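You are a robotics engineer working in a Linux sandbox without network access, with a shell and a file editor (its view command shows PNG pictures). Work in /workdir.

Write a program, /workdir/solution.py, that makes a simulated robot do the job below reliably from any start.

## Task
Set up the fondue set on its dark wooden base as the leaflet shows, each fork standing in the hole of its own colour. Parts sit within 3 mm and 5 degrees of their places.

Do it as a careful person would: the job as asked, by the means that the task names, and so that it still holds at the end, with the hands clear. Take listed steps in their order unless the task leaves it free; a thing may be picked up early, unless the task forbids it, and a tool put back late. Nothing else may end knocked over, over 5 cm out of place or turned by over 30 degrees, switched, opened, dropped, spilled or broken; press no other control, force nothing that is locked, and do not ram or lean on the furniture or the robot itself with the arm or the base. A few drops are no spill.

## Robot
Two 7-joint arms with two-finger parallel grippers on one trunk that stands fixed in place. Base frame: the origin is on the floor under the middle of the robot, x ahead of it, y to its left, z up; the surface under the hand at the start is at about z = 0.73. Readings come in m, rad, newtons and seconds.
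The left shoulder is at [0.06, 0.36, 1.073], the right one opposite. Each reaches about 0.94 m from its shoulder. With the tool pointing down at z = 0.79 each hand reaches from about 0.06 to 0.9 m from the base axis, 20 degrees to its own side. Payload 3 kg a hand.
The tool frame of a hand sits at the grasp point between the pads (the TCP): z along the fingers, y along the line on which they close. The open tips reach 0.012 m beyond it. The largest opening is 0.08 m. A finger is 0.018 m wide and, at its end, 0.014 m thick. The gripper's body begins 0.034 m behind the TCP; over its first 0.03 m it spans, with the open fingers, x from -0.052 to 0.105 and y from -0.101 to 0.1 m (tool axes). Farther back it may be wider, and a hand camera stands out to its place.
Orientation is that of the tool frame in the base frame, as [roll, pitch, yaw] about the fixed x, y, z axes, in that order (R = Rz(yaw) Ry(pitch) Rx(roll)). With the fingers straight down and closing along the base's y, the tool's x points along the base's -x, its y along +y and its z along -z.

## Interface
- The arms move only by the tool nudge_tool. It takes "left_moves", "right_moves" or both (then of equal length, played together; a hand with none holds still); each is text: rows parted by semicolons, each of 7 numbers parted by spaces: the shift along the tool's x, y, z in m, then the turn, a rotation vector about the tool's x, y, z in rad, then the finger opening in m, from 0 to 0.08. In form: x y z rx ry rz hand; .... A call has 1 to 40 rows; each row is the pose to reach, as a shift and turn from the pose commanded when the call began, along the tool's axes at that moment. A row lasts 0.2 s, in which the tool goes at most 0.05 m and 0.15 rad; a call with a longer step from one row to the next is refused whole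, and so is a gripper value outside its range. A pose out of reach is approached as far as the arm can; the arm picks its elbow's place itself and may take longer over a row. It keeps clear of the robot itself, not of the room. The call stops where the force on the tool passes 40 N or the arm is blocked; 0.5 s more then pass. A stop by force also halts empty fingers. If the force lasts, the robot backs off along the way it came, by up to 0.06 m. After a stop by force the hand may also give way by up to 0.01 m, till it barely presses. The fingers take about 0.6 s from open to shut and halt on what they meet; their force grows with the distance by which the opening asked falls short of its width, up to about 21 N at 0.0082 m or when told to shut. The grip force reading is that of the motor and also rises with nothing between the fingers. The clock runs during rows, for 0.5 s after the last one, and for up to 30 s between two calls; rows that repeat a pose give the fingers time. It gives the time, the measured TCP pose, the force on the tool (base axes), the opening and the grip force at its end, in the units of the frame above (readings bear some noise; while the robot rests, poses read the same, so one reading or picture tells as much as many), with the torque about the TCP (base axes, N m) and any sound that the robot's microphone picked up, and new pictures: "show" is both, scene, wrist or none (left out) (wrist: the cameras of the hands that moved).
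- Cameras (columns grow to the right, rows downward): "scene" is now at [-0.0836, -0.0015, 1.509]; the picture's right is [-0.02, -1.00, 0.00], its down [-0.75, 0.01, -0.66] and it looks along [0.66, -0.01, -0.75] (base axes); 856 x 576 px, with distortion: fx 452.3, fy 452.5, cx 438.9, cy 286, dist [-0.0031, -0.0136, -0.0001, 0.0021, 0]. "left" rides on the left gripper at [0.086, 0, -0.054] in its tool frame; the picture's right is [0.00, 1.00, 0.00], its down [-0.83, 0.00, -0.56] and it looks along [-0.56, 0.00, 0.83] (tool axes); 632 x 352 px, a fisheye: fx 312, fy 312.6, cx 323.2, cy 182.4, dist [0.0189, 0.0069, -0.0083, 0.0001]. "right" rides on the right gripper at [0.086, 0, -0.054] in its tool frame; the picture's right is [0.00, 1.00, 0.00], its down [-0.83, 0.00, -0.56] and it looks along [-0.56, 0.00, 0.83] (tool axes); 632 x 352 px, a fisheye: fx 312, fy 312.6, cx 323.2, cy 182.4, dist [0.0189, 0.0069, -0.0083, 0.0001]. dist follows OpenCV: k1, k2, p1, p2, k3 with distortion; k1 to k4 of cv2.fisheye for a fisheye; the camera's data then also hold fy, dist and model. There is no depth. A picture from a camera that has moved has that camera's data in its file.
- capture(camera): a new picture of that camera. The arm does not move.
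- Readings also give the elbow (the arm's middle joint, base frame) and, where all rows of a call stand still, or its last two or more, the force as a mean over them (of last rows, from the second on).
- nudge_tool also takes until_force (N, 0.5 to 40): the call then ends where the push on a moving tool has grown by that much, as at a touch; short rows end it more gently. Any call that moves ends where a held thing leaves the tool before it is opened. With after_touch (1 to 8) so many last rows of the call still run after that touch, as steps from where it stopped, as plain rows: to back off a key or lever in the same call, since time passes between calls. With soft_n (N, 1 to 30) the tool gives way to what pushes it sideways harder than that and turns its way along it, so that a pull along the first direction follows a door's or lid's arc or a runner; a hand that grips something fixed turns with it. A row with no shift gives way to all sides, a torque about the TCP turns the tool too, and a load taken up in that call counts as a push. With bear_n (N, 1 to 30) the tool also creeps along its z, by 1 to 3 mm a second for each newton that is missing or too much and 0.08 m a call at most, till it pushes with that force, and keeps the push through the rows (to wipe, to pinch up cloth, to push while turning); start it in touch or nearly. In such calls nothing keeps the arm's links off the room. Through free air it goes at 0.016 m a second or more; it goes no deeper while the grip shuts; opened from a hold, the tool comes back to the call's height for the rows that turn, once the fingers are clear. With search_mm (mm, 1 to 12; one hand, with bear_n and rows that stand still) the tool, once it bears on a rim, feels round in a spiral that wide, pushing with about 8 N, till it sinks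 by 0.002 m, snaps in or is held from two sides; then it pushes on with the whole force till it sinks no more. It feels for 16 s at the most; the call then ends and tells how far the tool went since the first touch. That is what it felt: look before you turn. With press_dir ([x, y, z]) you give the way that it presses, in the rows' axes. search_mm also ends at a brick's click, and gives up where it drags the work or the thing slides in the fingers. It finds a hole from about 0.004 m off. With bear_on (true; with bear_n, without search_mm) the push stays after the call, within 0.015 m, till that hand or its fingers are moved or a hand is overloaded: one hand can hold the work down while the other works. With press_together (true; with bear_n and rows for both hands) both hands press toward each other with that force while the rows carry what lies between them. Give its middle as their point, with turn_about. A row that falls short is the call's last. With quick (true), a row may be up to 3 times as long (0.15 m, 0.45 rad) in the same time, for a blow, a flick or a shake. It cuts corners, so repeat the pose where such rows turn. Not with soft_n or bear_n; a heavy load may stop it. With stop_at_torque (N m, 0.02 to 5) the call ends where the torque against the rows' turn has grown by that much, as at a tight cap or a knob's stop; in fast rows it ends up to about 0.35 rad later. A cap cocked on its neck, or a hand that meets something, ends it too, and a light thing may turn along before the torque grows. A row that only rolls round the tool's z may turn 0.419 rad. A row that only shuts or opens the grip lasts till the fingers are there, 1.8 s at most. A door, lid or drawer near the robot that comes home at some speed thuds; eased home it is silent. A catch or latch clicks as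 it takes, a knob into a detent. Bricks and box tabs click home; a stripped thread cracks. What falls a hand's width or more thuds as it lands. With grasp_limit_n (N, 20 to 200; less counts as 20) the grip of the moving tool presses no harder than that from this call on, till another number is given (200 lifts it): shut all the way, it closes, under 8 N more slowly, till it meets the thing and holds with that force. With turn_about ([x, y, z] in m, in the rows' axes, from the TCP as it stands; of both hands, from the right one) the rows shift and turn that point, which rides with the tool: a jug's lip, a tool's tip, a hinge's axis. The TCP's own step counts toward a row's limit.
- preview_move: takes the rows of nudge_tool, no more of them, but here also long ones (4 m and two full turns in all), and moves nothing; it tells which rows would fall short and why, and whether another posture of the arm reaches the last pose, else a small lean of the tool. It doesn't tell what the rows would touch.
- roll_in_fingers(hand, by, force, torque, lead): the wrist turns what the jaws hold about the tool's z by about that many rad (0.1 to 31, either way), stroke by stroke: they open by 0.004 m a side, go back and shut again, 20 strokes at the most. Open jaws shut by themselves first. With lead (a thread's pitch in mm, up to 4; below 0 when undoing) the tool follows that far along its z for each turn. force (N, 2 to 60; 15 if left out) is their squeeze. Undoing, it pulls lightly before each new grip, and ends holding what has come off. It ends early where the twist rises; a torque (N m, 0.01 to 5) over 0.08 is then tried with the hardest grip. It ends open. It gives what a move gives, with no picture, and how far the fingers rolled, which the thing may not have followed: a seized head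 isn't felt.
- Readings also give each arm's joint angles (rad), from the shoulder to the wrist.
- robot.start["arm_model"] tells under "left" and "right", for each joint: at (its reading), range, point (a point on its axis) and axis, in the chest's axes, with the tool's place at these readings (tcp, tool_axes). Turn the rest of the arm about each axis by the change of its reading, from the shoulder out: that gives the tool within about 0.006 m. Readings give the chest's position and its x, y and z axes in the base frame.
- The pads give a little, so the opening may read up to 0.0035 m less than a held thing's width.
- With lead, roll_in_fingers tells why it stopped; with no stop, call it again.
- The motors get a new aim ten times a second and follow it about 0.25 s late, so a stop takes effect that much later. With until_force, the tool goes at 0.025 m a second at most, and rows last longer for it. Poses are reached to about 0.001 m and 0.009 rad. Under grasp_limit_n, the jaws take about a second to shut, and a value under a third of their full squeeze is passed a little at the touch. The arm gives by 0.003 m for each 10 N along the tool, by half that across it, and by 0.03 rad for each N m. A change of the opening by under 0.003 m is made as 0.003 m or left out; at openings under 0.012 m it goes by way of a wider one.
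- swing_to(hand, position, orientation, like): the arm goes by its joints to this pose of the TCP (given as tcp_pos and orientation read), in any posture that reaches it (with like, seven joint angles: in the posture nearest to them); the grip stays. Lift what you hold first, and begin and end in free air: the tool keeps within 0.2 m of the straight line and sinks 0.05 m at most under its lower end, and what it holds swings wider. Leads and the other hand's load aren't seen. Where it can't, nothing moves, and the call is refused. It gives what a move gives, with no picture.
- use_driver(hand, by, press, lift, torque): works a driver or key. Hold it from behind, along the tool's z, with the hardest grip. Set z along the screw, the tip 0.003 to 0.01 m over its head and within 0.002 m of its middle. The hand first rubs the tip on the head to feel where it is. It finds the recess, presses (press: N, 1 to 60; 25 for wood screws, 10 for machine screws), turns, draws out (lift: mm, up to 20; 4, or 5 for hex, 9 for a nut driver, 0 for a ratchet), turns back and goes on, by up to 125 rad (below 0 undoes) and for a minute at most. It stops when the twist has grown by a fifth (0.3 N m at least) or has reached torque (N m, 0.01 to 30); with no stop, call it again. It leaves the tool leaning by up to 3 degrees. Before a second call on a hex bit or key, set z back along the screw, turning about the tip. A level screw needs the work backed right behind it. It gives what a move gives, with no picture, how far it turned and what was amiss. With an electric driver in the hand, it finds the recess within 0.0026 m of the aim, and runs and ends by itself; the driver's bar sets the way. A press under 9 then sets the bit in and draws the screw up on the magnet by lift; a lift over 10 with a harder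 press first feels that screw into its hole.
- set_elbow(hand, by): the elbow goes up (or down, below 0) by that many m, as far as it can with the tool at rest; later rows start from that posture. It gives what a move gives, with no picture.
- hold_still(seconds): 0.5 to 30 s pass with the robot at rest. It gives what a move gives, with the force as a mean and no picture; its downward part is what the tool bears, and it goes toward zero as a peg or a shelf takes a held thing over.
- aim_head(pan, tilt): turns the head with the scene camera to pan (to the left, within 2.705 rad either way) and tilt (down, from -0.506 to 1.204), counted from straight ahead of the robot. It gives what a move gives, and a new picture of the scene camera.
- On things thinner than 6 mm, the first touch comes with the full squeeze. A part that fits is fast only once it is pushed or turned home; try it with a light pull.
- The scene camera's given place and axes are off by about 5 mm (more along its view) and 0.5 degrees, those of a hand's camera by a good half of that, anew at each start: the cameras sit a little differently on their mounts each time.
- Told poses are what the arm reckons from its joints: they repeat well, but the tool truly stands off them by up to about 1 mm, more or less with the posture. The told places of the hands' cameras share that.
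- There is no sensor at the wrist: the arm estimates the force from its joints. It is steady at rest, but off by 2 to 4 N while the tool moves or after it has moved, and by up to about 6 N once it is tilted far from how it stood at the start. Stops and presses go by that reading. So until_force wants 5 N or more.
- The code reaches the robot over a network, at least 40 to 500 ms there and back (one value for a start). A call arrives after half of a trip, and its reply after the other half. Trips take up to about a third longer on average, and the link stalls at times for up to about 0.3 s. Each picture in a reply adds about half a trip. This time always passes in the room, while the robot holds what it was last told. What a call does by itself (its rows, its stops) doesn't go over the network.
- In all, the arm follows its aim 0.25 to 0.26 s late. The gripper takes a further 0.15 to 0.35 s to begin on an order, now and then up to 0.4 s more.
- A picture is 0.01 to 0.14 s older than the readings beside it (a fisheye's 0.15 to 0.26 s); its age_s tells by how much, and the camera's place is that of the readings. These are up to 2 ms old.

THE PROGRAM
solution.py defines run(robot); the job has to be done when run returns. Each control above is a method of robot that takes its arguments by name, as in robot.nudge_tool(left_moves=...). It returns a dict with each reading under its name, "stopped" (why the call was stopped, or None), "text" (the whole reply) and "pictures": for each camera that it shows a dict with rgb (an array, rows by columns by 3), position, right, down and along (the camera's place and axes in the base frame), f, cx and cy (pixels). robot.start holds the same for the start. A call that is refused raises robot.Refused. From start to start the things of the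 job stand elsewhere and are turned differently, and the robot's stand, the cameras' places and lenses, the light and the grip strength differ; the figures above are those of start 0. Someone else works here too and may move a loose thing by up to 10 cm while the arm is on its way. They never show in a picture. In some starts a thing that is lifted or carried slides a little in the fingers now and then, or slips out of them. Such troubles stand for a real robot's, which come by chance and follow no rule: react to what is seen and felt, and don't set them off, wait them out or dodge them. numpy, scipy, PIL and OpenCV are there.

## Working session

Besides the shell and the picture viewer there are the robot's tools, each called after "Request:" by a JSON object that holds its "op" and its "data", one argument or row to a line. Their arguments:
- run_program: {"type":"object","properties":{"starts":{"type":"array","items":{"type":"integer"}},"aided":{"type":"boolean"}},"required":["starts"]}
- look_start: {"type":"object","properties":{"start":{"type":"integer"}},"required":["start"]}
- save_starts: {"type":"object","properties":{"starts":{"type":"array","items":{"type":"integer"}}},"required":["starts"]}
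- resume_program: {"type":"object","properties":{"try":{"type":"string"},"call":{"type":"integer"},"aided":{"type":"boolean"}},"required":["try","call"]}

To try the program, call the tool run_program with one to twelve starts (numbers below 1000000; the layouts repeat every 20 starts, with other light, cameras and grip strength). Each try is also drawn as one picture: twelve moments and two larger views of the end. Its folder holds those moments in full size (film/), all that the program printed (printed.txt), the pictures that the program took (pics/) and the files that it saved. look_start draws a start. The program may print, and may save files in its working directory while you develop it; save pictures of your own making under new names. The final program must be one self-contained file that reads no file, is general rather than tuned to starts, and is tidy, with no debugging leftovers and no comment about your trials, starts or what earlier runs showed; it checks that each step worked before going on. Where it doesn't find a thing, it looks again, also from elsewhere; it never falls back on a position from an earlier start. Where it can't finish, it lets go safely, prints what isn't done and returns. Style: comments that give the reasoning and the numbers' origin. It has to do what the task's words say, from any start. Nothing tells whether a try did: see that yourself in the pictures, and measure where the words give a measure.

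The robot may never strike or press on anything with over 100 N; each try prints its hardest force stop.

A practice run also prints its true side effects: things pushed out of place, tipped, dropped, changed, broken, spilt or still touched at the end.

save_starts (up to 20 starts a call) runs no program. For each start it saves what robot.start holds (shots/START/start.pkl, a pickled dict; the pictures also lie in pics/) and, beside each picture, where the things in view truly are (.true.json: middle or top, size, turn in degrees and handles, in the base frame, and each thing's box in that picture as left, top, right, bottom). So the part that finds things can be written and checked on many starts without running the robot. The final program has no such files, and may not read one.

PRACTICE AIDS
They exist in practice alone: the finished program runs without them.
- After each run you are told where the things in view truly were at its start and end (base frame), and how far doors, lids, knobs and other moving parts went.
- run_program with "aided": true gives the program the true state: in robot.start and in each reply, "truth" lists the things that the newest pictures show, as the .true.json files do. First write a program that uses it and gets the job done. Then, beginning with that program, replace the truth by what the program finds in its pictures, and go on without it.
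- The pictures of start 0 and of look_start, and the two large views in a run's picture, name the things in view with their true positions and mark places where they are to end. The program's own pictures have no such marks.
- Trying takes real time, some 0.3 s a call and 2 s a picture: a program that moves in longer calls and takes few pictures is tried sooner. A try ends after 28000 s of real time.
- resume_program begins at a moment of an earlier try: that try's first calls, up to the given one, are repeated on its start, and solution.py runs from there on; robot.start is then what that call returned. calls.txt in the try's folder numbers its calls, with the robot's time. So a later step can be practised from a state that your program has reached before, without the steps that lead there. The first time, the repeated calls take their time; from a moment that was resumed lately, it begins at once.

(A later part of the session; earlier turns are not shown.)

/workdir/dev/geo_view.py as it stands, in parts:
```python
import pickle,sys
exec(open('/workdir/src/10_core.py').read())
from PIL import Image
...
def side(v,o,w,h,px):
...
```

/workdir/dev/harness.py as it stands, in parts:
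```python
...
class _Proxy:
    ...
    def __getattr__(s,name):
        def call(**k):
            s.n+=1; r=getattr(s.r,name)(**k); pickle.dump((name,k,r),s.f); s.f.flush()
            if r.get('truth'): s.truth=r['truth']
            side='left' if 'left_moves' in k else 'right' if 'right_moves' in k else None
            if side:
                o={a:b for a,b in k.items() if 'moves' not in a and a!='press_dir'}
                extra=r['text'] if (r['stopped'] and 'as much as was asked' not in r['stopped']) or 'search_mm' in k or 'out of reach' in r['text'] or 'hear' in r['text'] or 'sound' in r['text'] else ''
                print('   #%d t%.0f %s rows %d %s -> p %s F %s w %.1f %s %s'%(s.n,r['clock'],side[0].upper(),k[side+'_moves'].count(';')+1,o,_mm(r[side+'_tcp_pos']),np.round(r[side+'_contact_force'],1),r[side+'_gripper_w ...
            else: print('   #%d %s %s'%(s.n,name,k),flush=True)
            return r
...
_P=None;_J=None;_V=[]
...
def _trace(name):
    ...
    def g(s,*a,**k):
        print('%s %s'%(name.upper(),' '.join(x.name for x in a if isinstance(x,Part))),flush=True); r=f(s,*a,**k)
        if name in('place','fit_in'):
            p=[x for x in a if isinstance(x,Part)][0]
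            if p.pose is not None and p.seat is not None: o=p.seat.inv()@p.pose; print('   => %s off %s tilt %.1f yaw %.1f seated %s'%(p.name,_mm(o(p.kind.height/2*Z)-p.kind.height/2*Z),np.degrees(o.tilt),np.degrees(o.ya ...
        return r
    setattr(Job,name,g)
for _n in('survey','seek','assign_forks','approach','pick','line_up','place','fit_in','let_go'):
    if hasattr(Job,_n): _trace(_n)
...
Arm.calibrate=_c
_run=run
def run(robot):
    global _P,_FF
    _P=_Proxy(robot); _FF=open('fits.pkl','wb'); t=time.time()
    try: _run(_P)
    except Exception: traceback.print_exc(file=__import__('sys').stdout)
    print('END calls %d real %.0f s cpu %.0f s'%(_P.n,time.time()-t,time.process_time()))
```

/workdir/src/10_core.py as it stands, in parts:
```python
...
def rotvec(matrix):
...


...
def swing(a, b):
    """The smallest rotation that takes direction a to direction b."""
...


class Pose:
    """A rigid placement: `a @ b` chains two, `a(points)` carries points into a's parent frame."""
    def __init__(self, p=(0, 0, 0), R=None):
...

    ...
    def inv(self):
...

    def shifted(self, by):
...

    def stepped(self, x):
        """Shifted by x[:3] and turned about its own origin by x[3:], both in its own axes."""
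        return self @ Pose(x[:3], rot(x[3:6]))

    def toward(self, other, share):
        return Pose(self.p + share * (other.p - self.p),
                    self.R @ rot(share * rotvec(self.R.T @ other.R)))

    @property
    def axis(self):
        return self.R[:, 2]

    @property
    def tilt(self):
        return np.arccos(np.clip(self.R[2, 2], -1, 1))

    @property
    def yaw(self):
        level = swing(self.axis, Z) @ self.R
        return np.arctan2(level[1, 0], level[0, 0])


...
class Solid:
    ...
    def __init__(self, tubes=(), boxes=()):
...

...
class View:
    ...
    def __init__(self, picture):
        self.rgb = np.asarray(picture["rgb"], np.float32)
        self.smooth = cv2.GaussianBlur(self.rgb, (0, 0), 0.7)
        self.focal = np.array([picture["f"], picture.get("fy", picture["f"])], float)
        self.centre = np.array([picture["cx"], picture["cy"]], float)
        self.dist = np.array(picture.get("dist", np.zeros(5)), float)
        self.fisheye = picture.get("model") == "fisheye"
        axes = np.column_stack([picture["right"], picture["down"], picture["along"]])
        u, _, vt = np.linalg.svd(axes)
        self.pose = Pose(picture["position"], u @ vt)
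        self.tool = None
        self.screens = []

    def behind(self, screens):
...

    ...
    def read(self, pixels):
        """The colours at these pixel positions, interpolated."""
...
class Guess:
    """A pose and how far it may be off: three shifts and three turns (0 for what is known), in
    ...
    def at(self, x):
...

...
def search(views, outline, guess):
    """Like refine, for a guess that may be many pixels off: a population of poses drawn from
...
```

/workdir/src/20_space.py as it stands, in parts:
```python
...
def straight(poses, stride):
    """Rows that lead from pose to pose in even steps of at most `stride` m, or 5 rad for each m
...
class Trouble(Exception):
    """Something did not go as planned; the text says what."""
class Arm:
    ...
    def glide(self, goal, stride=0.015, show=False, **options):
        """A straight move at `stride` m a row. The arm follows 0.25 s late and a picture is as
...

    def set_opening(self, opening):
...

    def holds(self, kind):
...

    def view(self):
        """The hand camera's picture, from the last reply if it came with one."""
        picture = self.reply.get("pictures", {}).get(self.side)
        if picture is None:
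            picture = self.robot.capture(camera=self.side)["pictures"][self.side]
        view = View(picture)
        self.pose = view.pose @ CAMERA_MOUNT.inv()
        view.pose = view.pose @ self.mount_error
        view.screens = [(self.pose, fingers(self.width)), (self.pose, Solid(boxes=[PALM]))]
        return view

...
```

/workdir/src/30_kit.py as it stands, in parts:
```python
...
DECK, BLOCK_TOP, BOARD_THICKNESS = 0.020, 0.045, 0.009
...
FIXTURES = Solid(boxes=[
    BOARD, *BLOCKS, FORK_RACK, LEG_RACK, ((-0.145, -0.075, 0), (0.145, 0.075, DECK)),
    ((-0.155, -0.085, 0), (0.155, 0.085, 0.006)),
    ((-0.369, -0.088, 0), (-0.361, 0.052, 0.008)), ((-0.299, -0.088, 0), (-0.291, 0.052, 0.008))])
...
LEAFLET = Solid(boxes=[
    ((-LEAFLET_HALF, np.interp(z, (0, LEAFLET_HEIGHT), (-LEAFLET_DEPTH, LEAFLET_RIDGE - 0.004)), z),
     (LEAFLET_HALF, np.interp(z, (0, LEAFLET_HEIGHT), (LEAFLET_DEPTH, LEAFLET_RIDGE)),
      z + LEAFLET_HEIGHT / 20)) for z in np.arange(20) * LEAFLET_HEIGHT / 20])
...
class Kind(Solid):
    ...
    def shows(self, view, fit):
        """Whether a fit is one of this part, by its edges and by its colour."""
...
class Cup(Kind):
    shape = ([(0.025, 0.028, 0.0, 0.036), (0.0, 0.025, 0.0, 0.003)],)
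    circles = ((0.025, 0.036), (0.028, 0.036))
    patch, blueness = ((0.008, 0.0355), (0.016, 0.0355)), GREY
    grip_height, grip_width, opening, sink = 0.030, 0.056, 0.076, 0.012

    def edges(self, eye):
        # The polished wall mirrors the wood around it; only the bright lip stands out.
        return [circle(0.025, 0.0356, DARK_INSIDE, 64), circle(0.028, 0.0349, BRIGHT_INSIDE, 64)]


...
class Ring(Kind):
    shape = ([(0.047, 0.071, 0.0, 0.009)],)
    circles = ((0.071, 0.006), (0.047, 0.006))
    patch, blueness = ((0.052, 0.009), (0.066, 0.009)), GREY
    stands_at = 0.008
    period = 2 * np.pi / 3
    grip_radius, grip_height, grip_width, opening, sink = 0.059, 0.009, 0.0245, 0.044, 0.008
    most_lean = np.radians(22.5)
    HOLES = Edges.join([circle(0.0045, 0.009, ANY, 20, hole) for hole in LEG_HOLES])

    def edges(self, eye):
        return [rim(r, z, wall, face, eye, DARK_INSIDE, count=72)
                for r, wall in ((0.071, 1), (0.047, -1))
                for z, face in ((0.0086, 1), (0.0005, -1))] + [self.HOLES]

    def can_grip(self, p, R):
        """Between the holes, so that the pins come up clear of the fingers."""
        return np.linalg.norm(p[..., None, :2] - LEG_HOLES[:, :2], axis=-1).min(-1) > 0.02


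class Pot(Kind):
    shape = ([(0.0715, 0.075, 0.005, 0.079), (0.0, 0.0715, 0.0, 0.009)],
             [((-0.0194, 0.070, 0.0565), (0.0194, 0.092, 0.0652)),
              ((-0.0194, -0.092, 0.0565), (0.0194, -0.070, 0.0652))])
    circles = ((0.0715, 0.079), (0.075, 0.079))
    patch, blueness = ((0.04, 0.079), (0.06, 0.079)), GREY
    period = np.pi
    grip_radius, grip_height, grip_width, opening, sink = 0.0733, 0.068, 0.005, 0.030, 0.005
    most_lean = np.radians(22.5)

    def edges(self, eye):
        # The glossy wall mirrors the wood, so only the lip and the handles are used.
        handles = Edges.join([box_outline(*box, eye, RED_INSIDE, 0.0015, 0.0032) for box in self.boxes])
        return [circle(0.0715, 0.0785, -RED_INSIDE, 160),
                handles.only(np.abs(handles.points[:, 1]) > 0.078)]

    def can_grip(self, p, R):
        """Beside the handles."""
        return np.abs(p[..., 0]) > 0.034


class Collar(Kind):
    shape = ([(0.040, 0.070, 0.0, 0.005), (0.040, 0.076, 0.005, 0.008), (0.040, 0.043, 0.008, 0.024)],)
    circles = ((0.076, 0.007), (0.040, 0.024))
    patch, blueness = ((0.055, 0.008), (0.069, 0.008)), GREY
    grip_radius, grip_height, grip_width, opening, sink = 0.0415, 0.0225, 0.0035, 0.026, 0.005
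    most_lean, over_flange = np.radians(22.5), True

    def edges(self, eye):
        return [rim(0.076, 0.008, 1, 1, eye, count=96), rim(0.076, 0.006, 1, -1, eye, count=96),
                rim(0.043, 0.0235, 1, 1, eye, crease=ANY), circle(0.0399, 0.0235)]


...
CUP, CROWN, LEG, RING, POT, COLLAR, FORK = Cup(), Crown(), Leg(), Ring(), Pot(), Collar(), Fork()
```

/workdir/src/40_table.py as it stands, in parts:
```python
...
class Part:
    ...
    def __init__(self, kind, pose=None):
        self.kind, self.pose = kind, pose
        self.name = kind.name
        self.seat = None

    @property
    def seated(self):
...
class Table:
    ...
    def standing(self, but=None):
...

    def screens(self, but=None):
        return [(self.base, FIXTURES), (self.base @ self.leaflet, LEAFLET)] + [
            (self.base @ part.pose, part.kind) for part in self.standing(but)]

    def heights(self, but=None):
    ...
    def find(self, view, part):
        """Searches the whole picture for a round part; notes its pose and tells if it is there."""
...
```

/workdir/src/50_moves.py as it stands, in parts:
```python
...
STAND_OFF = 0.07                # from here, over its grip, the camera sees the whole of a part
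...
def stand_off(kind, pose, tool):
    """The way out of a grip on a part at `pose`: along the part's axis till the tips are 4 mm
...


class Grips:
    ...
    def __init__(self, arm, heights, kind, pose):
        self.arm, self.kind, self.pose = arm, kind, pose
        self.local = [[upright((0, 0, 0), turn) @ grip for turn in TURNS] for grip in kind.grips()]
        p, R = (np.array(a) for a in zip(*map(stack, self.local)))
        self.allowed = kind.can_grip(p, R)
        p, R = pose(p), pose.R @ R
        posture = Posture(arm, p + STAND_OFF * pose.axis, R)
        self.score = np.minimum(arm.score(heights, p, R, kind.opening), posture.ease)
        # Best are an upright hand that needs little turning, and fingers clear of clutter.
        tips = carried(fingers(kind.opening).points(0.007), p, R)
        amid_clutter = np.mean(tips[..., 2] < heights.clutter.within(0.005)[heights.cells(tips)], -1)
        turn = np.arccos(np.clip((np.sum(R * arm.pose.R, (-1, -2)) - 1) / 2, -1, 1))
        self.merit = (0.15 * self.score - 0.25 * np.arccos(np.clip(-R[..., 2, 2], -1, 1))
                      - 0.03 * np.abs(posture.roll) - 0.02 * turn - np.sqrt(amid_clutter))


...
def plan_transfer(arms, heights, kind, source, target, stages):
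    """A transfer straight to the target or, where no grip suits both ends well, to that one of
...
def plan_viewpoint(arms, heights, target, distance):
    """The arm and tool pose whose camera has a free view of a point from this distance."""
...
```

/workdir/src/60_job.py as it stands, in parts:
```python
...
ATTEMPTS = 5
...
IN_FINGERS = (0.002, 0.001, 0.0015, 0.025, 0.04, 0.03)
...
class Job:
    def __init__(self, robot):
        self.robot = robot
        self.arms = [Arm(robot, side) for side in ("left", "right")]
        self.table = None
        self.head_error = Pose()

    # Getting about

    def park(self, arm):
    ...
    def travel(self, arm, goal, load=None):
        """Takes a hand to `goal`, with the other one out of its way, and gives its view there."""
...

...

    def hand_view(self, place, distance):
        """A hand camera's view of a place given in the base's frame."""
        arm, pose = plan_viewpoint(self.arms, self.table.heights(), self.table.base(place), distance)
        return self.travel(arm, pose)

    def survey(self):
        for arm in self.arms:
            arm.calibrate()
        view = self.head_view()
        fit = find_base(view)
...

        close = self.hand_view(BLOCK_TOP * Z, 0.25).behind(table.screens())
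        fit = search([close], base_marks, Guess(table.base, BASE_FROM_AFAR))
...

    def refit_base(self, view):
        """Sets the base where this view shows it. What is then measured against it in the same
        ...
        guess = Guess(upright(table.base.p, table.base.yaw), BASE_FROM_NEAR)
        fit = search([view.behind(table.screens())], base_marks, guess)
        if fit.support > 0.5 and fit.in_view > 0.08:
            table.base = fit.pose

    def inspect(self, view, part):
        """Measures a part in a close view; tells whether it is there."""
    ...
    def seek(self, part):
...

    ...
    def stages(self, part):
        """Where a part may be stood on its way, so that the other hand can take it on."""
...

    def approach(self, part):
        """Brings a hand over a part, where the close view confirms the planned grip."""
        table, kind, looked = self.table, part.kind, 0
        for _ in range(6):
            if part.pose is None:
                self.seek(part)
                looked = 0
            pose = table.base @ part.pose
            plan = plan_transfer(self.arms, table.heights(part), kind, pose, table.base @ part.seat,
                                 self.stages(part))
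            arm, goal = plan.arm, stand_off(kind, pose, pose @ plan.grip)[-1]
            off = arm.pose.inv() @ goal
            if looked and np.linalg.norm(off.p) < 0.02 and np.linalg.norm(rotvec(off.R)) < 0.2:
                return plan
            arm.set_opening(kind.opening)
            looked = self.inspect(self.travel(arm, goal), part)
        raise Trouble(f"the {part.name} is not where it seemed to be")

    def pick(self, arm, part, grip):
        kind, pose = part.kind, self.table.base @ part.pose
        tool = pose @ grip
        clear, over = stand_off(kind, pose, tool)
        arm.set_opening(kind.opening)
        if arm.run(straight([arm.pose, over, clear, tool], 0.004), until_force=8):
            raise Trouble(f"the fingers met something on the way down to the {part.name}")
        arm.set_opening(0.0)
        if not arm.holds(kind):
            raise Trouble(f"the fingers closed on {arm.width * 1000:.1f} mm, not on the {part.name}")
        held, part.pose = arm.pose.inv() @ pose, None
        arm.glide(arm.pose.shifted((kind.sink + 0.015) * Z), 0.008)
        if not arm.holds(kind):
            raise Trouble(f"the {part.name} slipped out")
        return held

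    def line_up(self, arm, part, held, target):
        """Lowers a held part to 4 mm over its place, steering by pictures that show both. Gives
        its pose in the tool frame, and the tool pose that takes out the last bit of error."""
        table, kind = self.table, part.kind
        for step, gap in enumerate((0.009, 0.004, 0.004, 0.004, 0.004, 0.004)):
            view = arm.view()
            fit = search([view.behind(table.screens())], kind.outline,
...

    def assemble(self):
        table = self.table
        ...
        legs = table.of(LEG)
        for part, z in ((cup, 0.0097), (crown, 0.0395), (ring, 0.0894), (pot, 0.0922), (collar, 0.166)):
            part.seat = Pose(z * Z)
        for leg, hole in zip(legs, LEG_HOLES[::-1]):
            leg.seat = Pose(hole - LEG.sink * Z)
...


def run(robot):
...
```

```bash
cd /workdir && python - <<'EOF'
p='/workdir/src/30_kit.py'; s=open(p).read()
s=s.replace("0.030, 0.056, 0.076, 0.012","0.030, 0.056, 0.076, 0.0105")
s=s.replace("0.059, 0.009, 0.0245, 0.044, 0.008","0.059, 0.009, 0.0245, 0.044, 0.0095")
s=s.replace("0.0733, 0.068, 0.005, 0.030, 0.005","0.0733, 0.068, 0.005, 0.030, 0.0065")
s=s.replace("0.0415, 0.0225, 0.0035, 0.026, 0.005","0.0415, 0.0225, 0.004, 0.026, 0.0065")
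open(p,'w').write(s)

p='/workdir/src/40_table.py'; s=open(p).read()
s=s.replace('''        return [(self.base, FIXTURES), (self.base @ self.leaflet, LEAFLET)] + [
            (self.base @ part.pose, part.kind) for part in self.standing(but)]
''','''        """What may hide things from a camera, without the part or the FIXTURES looked at."""
        return ([(self.base, FIXTURES)] * (but is not FIXTURES) + [(self.base @ self.leaflet, LEAFLET)]
                + [(self.base @ part.pose, part.kind) for part in self.standing(but)])
''')
s=s.replace('''        self.seat = None

''','''        self.seat, self.rests_in = None, None

''')
open(p,'w').write(s)

p='/workdir/src/50_moves.py'; s=open(p).read()
s=s.replace('''        turn = np.arccos(np.clip((np.sum(R * arm.pose.R, (-1, -2)) - 1) / 2, -1, 1))
''','''        turn = np.arccos(np.clip((np.sum(R * arm.pose.R, (-1, -2)) - 1) / 2, -1, 1))
        way = np.minimum(np.linalg.norm((p - arm.pose.p)[..., :2], axis=-1), 0.1)
''')
s=s.replace("- 0.02 * turn - np.sqrt(amid_clutter))","- 0.02 * turn - 0.3 * way - np.sqrt(amid_clutter))")
s=s.replace("an upright hand that needs little turning","an upright hand that needs little moving")
open(p,'w').write(s)

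p='/workdir/src/60_job.py'; s=open(p).read()
s=s.replace('''    def hand_view(self, place, distance):
        """A hand camera's view of a place given in the base's frame."""
        arm, pose = plan_viewpoint(self.arms, self.table.heights(), self.table.base(place), distance)
        return self.travel(arm, pose)
''','''    def hand_view(self, place, distance, arms=None):
        """A hand camera's view of a place given in the base's frame."""
        table = self.table
        return self.travel(*plan_viewpoint(arms or self.arms, table.heights(), table.base(place), distance))
''')
s=s.replace("self.hand_view(BLOCK_TOP * Z, 0.25).behind(table.screens())","self.hand_view(BLOCK_TOP * Z, 0.25).behind(table.screens(FIXTURES))")
s=s.replace("fit = search([view.behind(table.screens())], base_marks, guess)","fit = search([view.behind(table.screens(FIXTURES))], base_marks, guess)")
s=s.replace('''        self.head_error = Pose()

    # Getting''','''        self.head_error = Pose()
        self.base_seen_by = None

    # Getting''')
s=s.replace('''        if fit.support > 0.5 and fit.in_view > 0.08:
            table.base = fit.pose
''','''        if fit.support > 0.5 and fit.in_view > 0.08:
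            table.base, self.base_seen_by = fit.pose, view.arm
''')
a=s.index('    def approach('); b=s.index('    def assemble(')
s=s[:a]+'''    def approach(self, part):
        """Brings a hand over a part, where the close view confirms the planned grip."""
        table, kind, looked = self.table, part.kind, False
        for _ in range(8):
            if part.pose is None:
                self.seek(part)
            pose = table.base @ part.pose
            plan = plan_transfer(self.arms, table.heights(part), kind, pose, table.base @ part.aim,
                                 self.stages(part))
            arm, goal = plan.arm, stand_off(kind, pose, pose @ plan.grip)[-1]
            if kind is COLLAR and arm is not self.base_seen_by and not looked:
                # In the hand it will hide base and pot, so this arm measures them beforehand.
                view = self.hand_view(0.1 * Z, 0.3, [arm])
                self.refit_base(view)
                self.inspect(view, part.rests_in)
            off = arm.pose.inv() @ goal
            if looked and np.linalg.norm(off.p) < 0.02 and np.linalg.norm(rotvec(off.R)) < 0.2:
                return plan
            arm.set_opening(kind.opening)
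            view = self.travel(arm, goal)
            looked = self.inspect(view, part)
            if not looked and kind.circles:
                table.find(view, part)
        raise Trouble(f"the {part.name} is not where it seemed to be")

    def pick(self, arm, part, grip):
        """Takes a part and lifts it clear; gives its pose in the tool frame."""
        kind, pose = part.kind, self.table.base @ part.pose
        tool = pose @ grip
        clear, over = stand_off(kind, pose, tool)
        if arm.run(straight([arm.pose, over, clear, tool], 0.004), until_force=8):
            raise Trouble(f"the fingers met something on the way down to the {part.name}")
        arm.set_opening(0.0)
        if not arm.holds(kind):
            raise Trouble(f"the fingers closed on {arm.width * 1000:.1f} mm, not on the {part.name}")
        held, part.pose = arm.pose.inv() @ pose, None
        arm.glide(arm.pose.shifted((kind.sink + 0.015) * Z), 0.008)
        if not arm.holds(kind):
            raise Trouble(f"the {part.name} slipped out")
        return held

    def see_held(self, arm, view, part, held):
        """Where a held part truly hangs; a part that has slid takes the wider search."""
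        view = view.behind(self.table.screens())
        for scale in (1, 3):
            guess = Guess(arm.pose @ held, scale * np.array(IN_FINGERS), arm.pose)
            fit = search([view], part.kind.outline, guess)
            if arm.holds(part.kind) and part.kind.shows(view, fit):
                return fit.pose
        raise Trouble(f"the {part.name} is not seen in the fingers")

    def line_up(self, arm, part, held, target):
        """Lowers a held part to 4 mm over its place, steering by pictures that show both. Gives
        its pose in the tool frame, and the tool pose that takes out the last bit of error."""
        table, kind = self.table, part.kind
        for step in range(5):
            view = arm.view()
            pose = self.see_held(arm, view, part, held)
            self.refit_base(view.behind([(pose, kind)]))
            wanted = (table.base @ target).shifted((kind.sink + (0.004 if step else 0.009)) * Z)
            if not kind.period:
                wanted.R = swing(pose.axis, wanted.axis) @ pose.R
            # The wrist sticks and then jumps by 0.01 rad, so turns under that only add noise.
            square = np.linalg.norm(rotvec(wanted.R.T @ pose.R)) < (0.01 if step < 2 else 0.02)
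            if square:
                wanted.R = pose.R
            miss = (wanted.p - pose.p) * (1, 1, 0)
            if np.linalg.norm(miss) < 0.0015:
                wanted.p -= 0.3 * miss          # small shifts come out a third too long
            goal = wanted @ pose.inv() @ arm.pose
            if step == 4 or step > 1 and square and np.linalg.norm(miss) < 0.0006:
                return arm.pose.inv() @ pose, goal
            # Always arriving from above keeps the joints' play on the same side.
            arm.run(straight([arm.pose, goal.shifted(0.003 * Z), goal], 0.003) + [goal] * 2, show=True)

    def insert(self, arm, part, held, target):
        """Carries a part to a pose in the base's frame and lowers it till it bears there."""
        table, kind = self.table, part.kind

        def gap():
            return (arm.pose @ held).p[2] - table.base(target.p)[2]

        self.travel(arm, (table.base @ target).shifted((kind.sink + 0.015) * Z) @ held.inv(),
                    held(kind.skin))
        for feel in (False, False, True):
            held, hover = self.line_up(arm, part, held, target)
            arm.run(straight([arm.pose, hover.shifted(-0.0015 * Z),
                              hover.shifted(-(kind.sink + 0.006) * Z)], 0.0015), until_force=6)
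            if gap() > kind.sink / 2 and feel:
                arm.run([arm.pose] * 5, bear_n=10, search_mm=4, press_dir=list(-arm.pose.R[2]))
                arm.glide(arm.pose.shifted(0.002 * Z))
            if gap() < kind.sink / 2 + 0.001 * feel:
                arm.glide(arm.pose.shifted(0.001 * Z))      # eases the push before letting go
                part.pose = target
                return
            # A touch above the rim tells that the part hangs lower than it seemed to.
            low = max(gap() - kind.sink, 0)
            held = held.shifted(-low * arm.pose.R[2])
            arm.glide(hover.shifted((0.008 + low) * Z), 0.005, show=True)
        raise Trouble(f"the {part.name} does not go in")

    def let_go(self, arm, part):
        """Opens and draws back; what still hangs in the fingers is first lowered till it bears."""
        if arm.holds(part.kind) and part.pose is None:
            arm.glide(arm.pose.shifted((self.table.base.p[2] - arm.pose.p[2]) * Z), 0.003, until_force=6)
        arm.set_opening(part.kind.opening)
        arm.glide(arm.pose.shifted(STAND_OFF * Z), 0.01, show=True)

    def carry(self, part):
        """One try at taking a part to its seat; a part that won't go there is put back."""
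        plan = self.approach(part)
        arm, source, target = plan.arm, part.pose, self.table.base.inv() @ plan.target
        try:
            held = self.pick(arm, part, plan.grip)
            try:
                self.insert(arm, part, held, target)
            except Trouble:
                if arm.holds(part.kind):
                    self.insert(arm, part, held, source)
                raise
        finally:
            self.let_go(arm, part)
        view = arm.view()
        self.refit_base(view)
        self.inspect(view, part)

    def fit_in(self, part):
        """Brings a part to its seat; tells whether it was then seen there."""
        for _ in range(ATTEMPTS):
            if part.seated:
                break
            try:
                self.carry(part)
            except Trouble as trouble:
                print(f"{part.name}: {trouble}")
        return part.seated

'''+s[b:]
s=s.replace("(collar, 0.166))","(collar, 0.1645))")
s=s.replace('''        for leg, hole in zip(legs''','''        crown.rests_in, pot.rests_in, collar.rests_in = cup, ring, pot
        for leg, hole in zip(legs''')
open(p,'w').write(s)

p='/workdir/src/40_table.py'; s=open(p).read()
s=s.replace('''    @property
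    def seated(self):''','''    @property
    def aim(self):
        """The seat, moved most of the way to where the part that takes it was seen to stand."""
        below = self.rests_in
        if below is None or not below.seated:
            return self.seat
        return self.seat.shifted(0.7 * (below.pose.p - below.seat.p) * (1, 1, 0))

    @property
    def seated(self):''')
open(p,'w').write(s)
p='/workdir/src/20_space.py'; s=open(p).read()
s=s.replace("        view.pose = view.pose @ self.mount_error\n","        view.pose, view.arm = view.pose @ self.mount_error, self\n")
open(p,'w').write(s)
p='/workdir/src/10_core.py'; s=open(p).read()
s=s.replace("        self.tool = None\n","        self.arm = None\n")
open(p,'w').write(s)
p='/workdir/dev/harness.py'; s=open(p).read()
s=s.replace("if name in('place','fit_in'):","if name in('carry',):").replace("'line_up','place','fit_in'","'line_up','insert','carry','fit_in'")
s=s.replace("""            if r.get('truth'): s.truth=r['truth']
""","""            if r.get('truth'): s.truth=r['truth']
            s.last=r
""")
s=s.replace("    print('END calls","    print('\\n'*40+'TROUBLES',_T); print('END calls")
s=s.replace("_run=run\n","""_T=[]
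def _ti(s,*a): Exception.__init__(s,*a); _T.append('#%d %s'%(_P.n,str(a[0])[:70]))
Trouble.__init__=_ti
_run=run
""")
s=s.replace("print('\\n'*40+'TROUBLES',_T)","print(' '*2500); print('TROUBLES',_T)")
open(p,'w').write(s)
EOF
dev/build.sh
```

```text
1646 solution.py
```

Request:
{"op": "run_program", "data": {
  "starts": [8,1,2,3],
  "aided": true
}}

```text
start 8: the program ran to its end; ended at 511 s after 176 calls; force stops 0; side effects: none; picture: runs/011_start8/film.png
truly, at the start (base frame, m): burner cup middle [0.53, -0.008, 0.748], turned -167.0 degrees; burner crown middle [0.554, 0.149, 0.75], turned -169.0 degrees; stand leg middle [0.615, -0.15, 0.786], turned 90.0 degrees; stand leg middle [0.615, -0.195, 0.786], turned 90.0 degrees; stand leg middle [0.615, -0.24, 0.786], turned 90.0 degrees; pot ring middle [0.795, -0.43, 0.751], turned 90.0 degrees; cheese pot middle [0.755, 0.278, 0.779], turned -171.0 degrees; splash collar middle [0.637, -0.35, 0.751], turned 90.0 degrees; fondue fork middle [0.625, 0.253, 0.836], turned 90.0 degrees; fondue fork middle [0.625, 0.127, 0.836], turned 90.0 degrees; fondue fork middle [0.625, 0.295, 0.836], turned 90.0 degrees; fondue fork middle [0.625, 0.085, 0.836], turned 90.0 degrees; fondue fork middle [0.625, 0.211, 0.836], turned 90.0 degrees; fondue fork middle [0.625, 0.169, 0.836], turned 90.0 degrees; fondue leaflet middle [0.45, -0.3, 0.863], turned 90.0 degrees; peg middle [0.46, 0.2, 0.738], turned 174.0 degrees
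truly, at the end (base frame, m): burner cup middle [0.774, -0.1, 0.767], turned -70.0 degrees; burner crown middle [0.775, -0.1, 0.79], turned 180.0 degrees; stand leg middle [0.805, -0.152, 0.794], turned 14.0 degrees; stand leg middle [0.716, -0.1, 0.794], turned 91.0 degrees; pot ring middle [0.776, -0.1, 0.833], turned -151.0 degrees; cheese pot middle [0.777, -0.1, 0.871], turned -65.0 degrees; splash collar middle [0.634, -0.35, 0.751], turned 90.0 degrees; fondue fork middle [0.625, 0.253, 0.836], turned 90.0 degrees; fondue fork middle [0.624, 0.127, 0.836], turned 90.0 degrees; fondue fork middle [0.625, 0.295, 0.836], turned 90.0 degrees; fondue fork middle [0.624, 0.085, 0.836], turned 90.0 degrees; fondue fork middle [0.624, 0.211, 0.836], turned 90.0 degrees; fondue fork middle [0.624, 0.169, 0.836], turned 90.0 degrees; teal t-shirt middle [0.518, 0.578, 0.752], its own corners (two of the hem, then the upper outer ends) [[0.476, 0.598, 0.731], [0.511, 0.564, 0.752], [0.434, 0.645, 0.733], [0.486, 0.504, 0.731]], the middle of its top edge [0.618, 0.656, 0.734], 24% lying open; fondue leaflet middle [0.45, -0.3, 0.863], turned 90.0 degrees
                                                                                                                                                                                                                                                                                                                                                                                                                                                                                                                                                                                                                                                                                                                                                                                                                                                                                                                                                                                                                                                                                                                                                                                                                                                                          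                                                                                                                                                                                                                                                                                                                                                                                                                                                                                                                                                                                                                                                                                                                                                                                                                                                                                                                                                                                                                                                                                                                                                                                                                                         
TROUBLES ['#175 the pot is not in its place']
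END calls 176 real 604 s cpu 49 s

start 1: the program ran to its end; ended at 548 s after 195 calls; force stops 0; side effects: none; picture: runs/011_start1/film.png
truly, at the start (base frame, m): burner cup middle [0.485, 0.174, 0.753], turned -177.0 degrees; burner crown middle [0.558, -0.161, 0.751], turned 37.0 degrees; stand leg middle [0.565, -0.25, 0.786], turned 90.0 degrees; stand leg middle [0.565, -0.295, 0.786], turned 90.0 degrees; stand leg middle [0.565, -0.34, 0.786], turned 90.0 degrees; pot ring middle [0.745, -0.53, 0.751], turned 90.0 degrees; cheese pot middle [0.785, 0.111, 0.779], turned 134.0 degrees; splash collar middle [0.587, -0.45, 0.751], turned 90.0 degrees; fondue fork middle [0.575, 0.153, 0.836], turned 90.0 degrees; fondue fork middle [0.575, 0.027, 0.836], turned 90.0 degrees; fondue fork middle [0.575, 0.195, 0.836], turned 90.0 degrees; fondue fork middle [0.575, -0.015, 0.836], turned 90.0 degrees; fondue fork middle [0.575, 0.111, 0.836], turned 90.0 degrees; fondue fork middle [0.575, 0.069, 0.836], turned 90.0 degrees; fondue leaflet middle [0.4, -0.4, 0.863], turned 90.0 degrees; fondue parts board middle [0.665, -0.2, 0.749], turned 90.0 degrees
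truly, at the end (base frame, m): burner cup middle [0.727, -0.201, 0.767], turned 169.0 degrees; burner crown middle [0.727, -0.201, 0.79], turned 0.0 degrees; stand leg middle [0.756, -0.149, 0.794], turned 82.0 degrees; stand leg middle [0.756, -0.251, 0.794], turned 69.0 degrees; stand leg middle [0.668, -0.2, 0.794], turned 96.0 degrees; pot ring middle [0.726, -0.199, 0.833], turned -150.0 degrees; cheese pot middle [0.727, -0.199, 0.871], turned 91.0 degrees; splash collar middle [0.727, -0.2, 0.915], turned 94.0 degrees; fondue fork middle [0.777, -0.327, 0.846], turned 90.0 degrees; fondue fork middle [0.727, -0.327, 0.846], turned 90.0 degrees; fondue fork middle [0.575, 0.195, 0.836], turned 90.0 degrees; fondue fork middle [0.575, -0.015, 0.836], turned 90.0 degrees; fondue fork middle [0.575, 0.111, 0.836], turned 90.0 degrees; fondue fork middle [0.575, 0.069, 0.836], turned 90.0 degrees; fondue leaflet middle [0.4, -0.4, 0.863], turned 90.0 degrees; teal t-shirt middle [0.468, 0.478, 0.752], its own corners (two of the hem, then the upper outer ends) [[0.426, 0.498, 0.731], [0.461, 0.464, 0.752], [0.384, 0.545, 0.733], [0.436, 0.404, 0.731]], the middle of its top edge [0.568, 0.556, 0.734], 24% lying open
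                                                                                                                                                                                                                                                                                                                                                                                                                                                                                                                                                                                                                                                                                                                                                                                                                                                                                                                                                                                                                                                                                                                                                                                                                                                                                                                                                                                                                                                                                                                                                                                                                                                                                                                                                                                                                                                                                                                                                                                                                                                                                                                                               
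TROUBLES ['#74 stopped in row 4 (right hand): the held thing left the tool; the comma', '#116 the pot does not go in', '#131 the pot is not seen in the fingers', '#192 stopped in row 6 (right hand): the held thing left the tool; the comma', '#194 the fork was not found', '#194 the fork was not found', '#194 the fork was not found', '#194 the fork was not found', '#194 the fork is not in its place']
END calls 195 real 646 s cpu 46 s

start 2: the program ran to its end; ended at 515 s after 171 calls; force stops 0; side effects: none; picture: runs/011_start2/film.png
truly, at the start (base frame, m): burner cup middle [0.517, 0.054, 0.757], turned -14.0 degrees; burner crown middle [0.493, -0.062, 0.747], turned -62.0 degrees; stand leg middle [0.565, -0.2, 0.786], turned 90.0 degrees; stand leg middle [0.565, -0.245, 0.786], turned 90.0 degrees; stand leg middle [0.565, -0.29, 0.786], turned 90.0 degrees; pot ring middle [0.745, -0.48, 0.751], turned 90.0 degrees; cheese pot middle [0.737, 0.11, 0.779], turned 102.0 degrees; splash collar middle [0.587, -0.4, 0.751], turned 90.0 degrees; fondue fork middle [0.575, 0.203, 0.836], turned 90.0 degrees; fondue fork middle [0.575, 0.077, 0.836], turned 90.0 degrees; fondue fork middle [0.575, 0.245, 0.836], turned 90.0 degrees; fondue fork middle [0.575, 0.035, 0.836], turned 90.0 degrees; fondue fork middle [0.575, 0.161, 0.836], turned 90.0 degrees; fondue fork middle [0.575, 0.119, 0.836], turned 90.0 degrees; fondue leaflet middle [0.398, -0.364, 0.863], turned 90.0 degrees; fondue parts board middle [0.665, -0.15, 0.749], turned 90.0 degrees
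truly, at the end (base frame, m): burner cup middle [0.726, -0.15, 0.767], turned -23.0 degrees; burner crown middle [0.726, -0.15, 0.79], turned 30.0 degrees; stand leg middle [0.756, -0.098, 0.794], turned 104.0 degrees; stand leg middle [0.757, -0.201, 0.794], turned 68.0 degrees; stand leg middle [0.668, -0.15, 0.794], turned 99.0 degrees; pot ring middle [0.727, -0.15, 0.833], turned -150.0 degrees; cheese pot middle [0.727, -0.148, 0.871], turned -88.0 degrees; splash collar middle [0.587, -0.4, 0.751], turned 90.0 degrees; fondue fork middle [0.575, 0.203, 0.836], turned 90.0 degrees; fondue fork middle [0.575, 0.077, 0.836], turned 90.0 degrees; fondue fork middle [0.575, 0.245, 0.836], turned 90.0 degrees; fondue fork middle [0.575, 0.035, 0.836], turned 90.0 degrees; fondue fork middle [0.575, 0.161, 0.836], turned 90.0 degrees; fondue fork middle [0.575, 0.119, 0.836], turned 90.0 degrees; teal t-shirt middle [0.468, 0.528, 0.752], its own corners (two of the hem, then the upper outer ends) [[0.426, 0.548, 0.731], [0.461, 0.514, 0.752], [0.384, 0.595, 0.733], [0.436, 0.454, 0.731]], the middle of its top edge [0.567, 0.606, 0.734], 24% lying open; fondue leaflet middle [0.398, -0.364, 0.863], turned 90.0 degrees
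                                                                                                                                                                                                                                                                                                                                                                                                                                                                                                                                                                                                                                                                                                                                                                                                                                                                                                                                                                                                                                                                                                                                                                                                                                                                                                                                                                                                                                                                                                                                                                                                                                                                                                                                                                                                                                                                                                                                                                                                                                                                                                                                                                                                                                                                                                                                                                                                                                                             
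TROUBLES ['#24 the fingers closed on 0.0 mm, not on the crown', '#170 the pot is not in its place']
END calls 171 real 564 s cpu 48 s

start 3: the program ran to its end; ended at 496 s after 185 calls; force stops 0; side effects: none; picture: runs/011_start3/film.png
truly, at the start (base frame, m): burner cup middle [0.463, 0.13, 0.757], turned -61.0 degrees; burner crown middle [0.551, -0.088, 0.751], turned -102.0 degrees; stand leg middle [0.515, -0.2, 0.786], turned 90.0 degrees; stand leg middle [0.515, -0.245, 0.786], turned 90.0 degrees; stand leg middle [0.515, -0.29, 0.786], turned 90.0 degrees; pot ring middle [0.695, -0.48, 0.751], turned 90.0 degrees; cheese pot middle [0.656, 0.201, 0.779], turned -174.0 degrees; splash collar middle [0.537, -0.4, 0.751], turned 90.0 degrees; fondue fork middle [0.525, 0.203, 0.836], turned 90.0 degrees; fondue fork middle [0.525, 0.077, 0.836], turned 90.0 degrees; fondue fork middle [0.525, 0.245, 0.836], turned 90.0 degrees; fondue fork middle [0.525, 0.035, 0.836], turned 90.0 degrees; fondue fork middle [0.525, 0.161, 0.836], turned 90.0 degrees; fondue fork middle [0.525, 0.119, 0.836], turned 90.0 degrees; fondue base middle [0.677, -0.15, 0.761], turned 90.0 degrees; fondue parts board middle [0.615, -0.15, 0.749], turned 90.0 degrees
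truly, at the end (base frame, m): burner cup middle [0.677, -0.151, 0.767], turned -98.0 degrees; burner crown middle [0.677, -0.15, 0.79], turned -29.0 degrees; stand leg middle [0.707, -0.201, 0.794], turned 68.0 degrees; stand leg middle [0.618, -0.15, 0.794], turned 90.0 degrees; pot ring middle [0.677, -0.15, 0.833], turned -150.0 degrees; cheese pot middle [0.677, -0.15, 0.871], turned -90.0 degrees; splash collar middle [0.679, -0.15, 0.915], turned 177.0 degrees; fondue fork middle [0.727, -0.277, 0.846], turned 90.0 degrees; fondue fork middle [0.679, -0.277, 0.846], turned 90.0 degrees; fondue fork middle [0.621, -0.278, 0.82], turned 92.0 degrees; fondue fork middle [0.525, 0.035, 0.836], turned 90.0 degrees; fondue fork middle [0.525, 0.161, 0.836], turned 90.0 degrees; fondue fork middle [0.525, 0.119, 0.836], turned 90.0 degrees; fondue leaflet middle [0.344, -0.413, 0.863], turned 90.0 degrees; teal t-shirt middle [0.418, 0.528, 0.752], its own corners (two of the hem, then the upper outer ends) [[0.376, 0.548, 0.731], [0.411, 0.514, 0.752], [0.334, 0.595, 0.733], [0.386, 0.454, 0.731]], the middle of its top edge [0.517, 0.606, 0.734], 24% lying open
                                                                                                                                                                                                                                                                                                                                                                                                                                                                                                                                                                                                                                                                                                                                                                                                                                                                                                                                                                                                                                                                                                                                                                                                                                                              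                                                                                                                                                                                                                                                                                                                                                                                                                                                                                                                                                                                                                                                                                                                                                                                                                                                                                                                                                                                                                                                                
TROUBLES ['#132 the fingers closed on 1.8 mm, not on the collar', '#184 the fork was not found', '#184 the fork was not found', '#184 the fork was not found', '#184 the fork was not found', '#184 the fork is not in its place']
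END calls 185 real 583 s cpu 44 s
```

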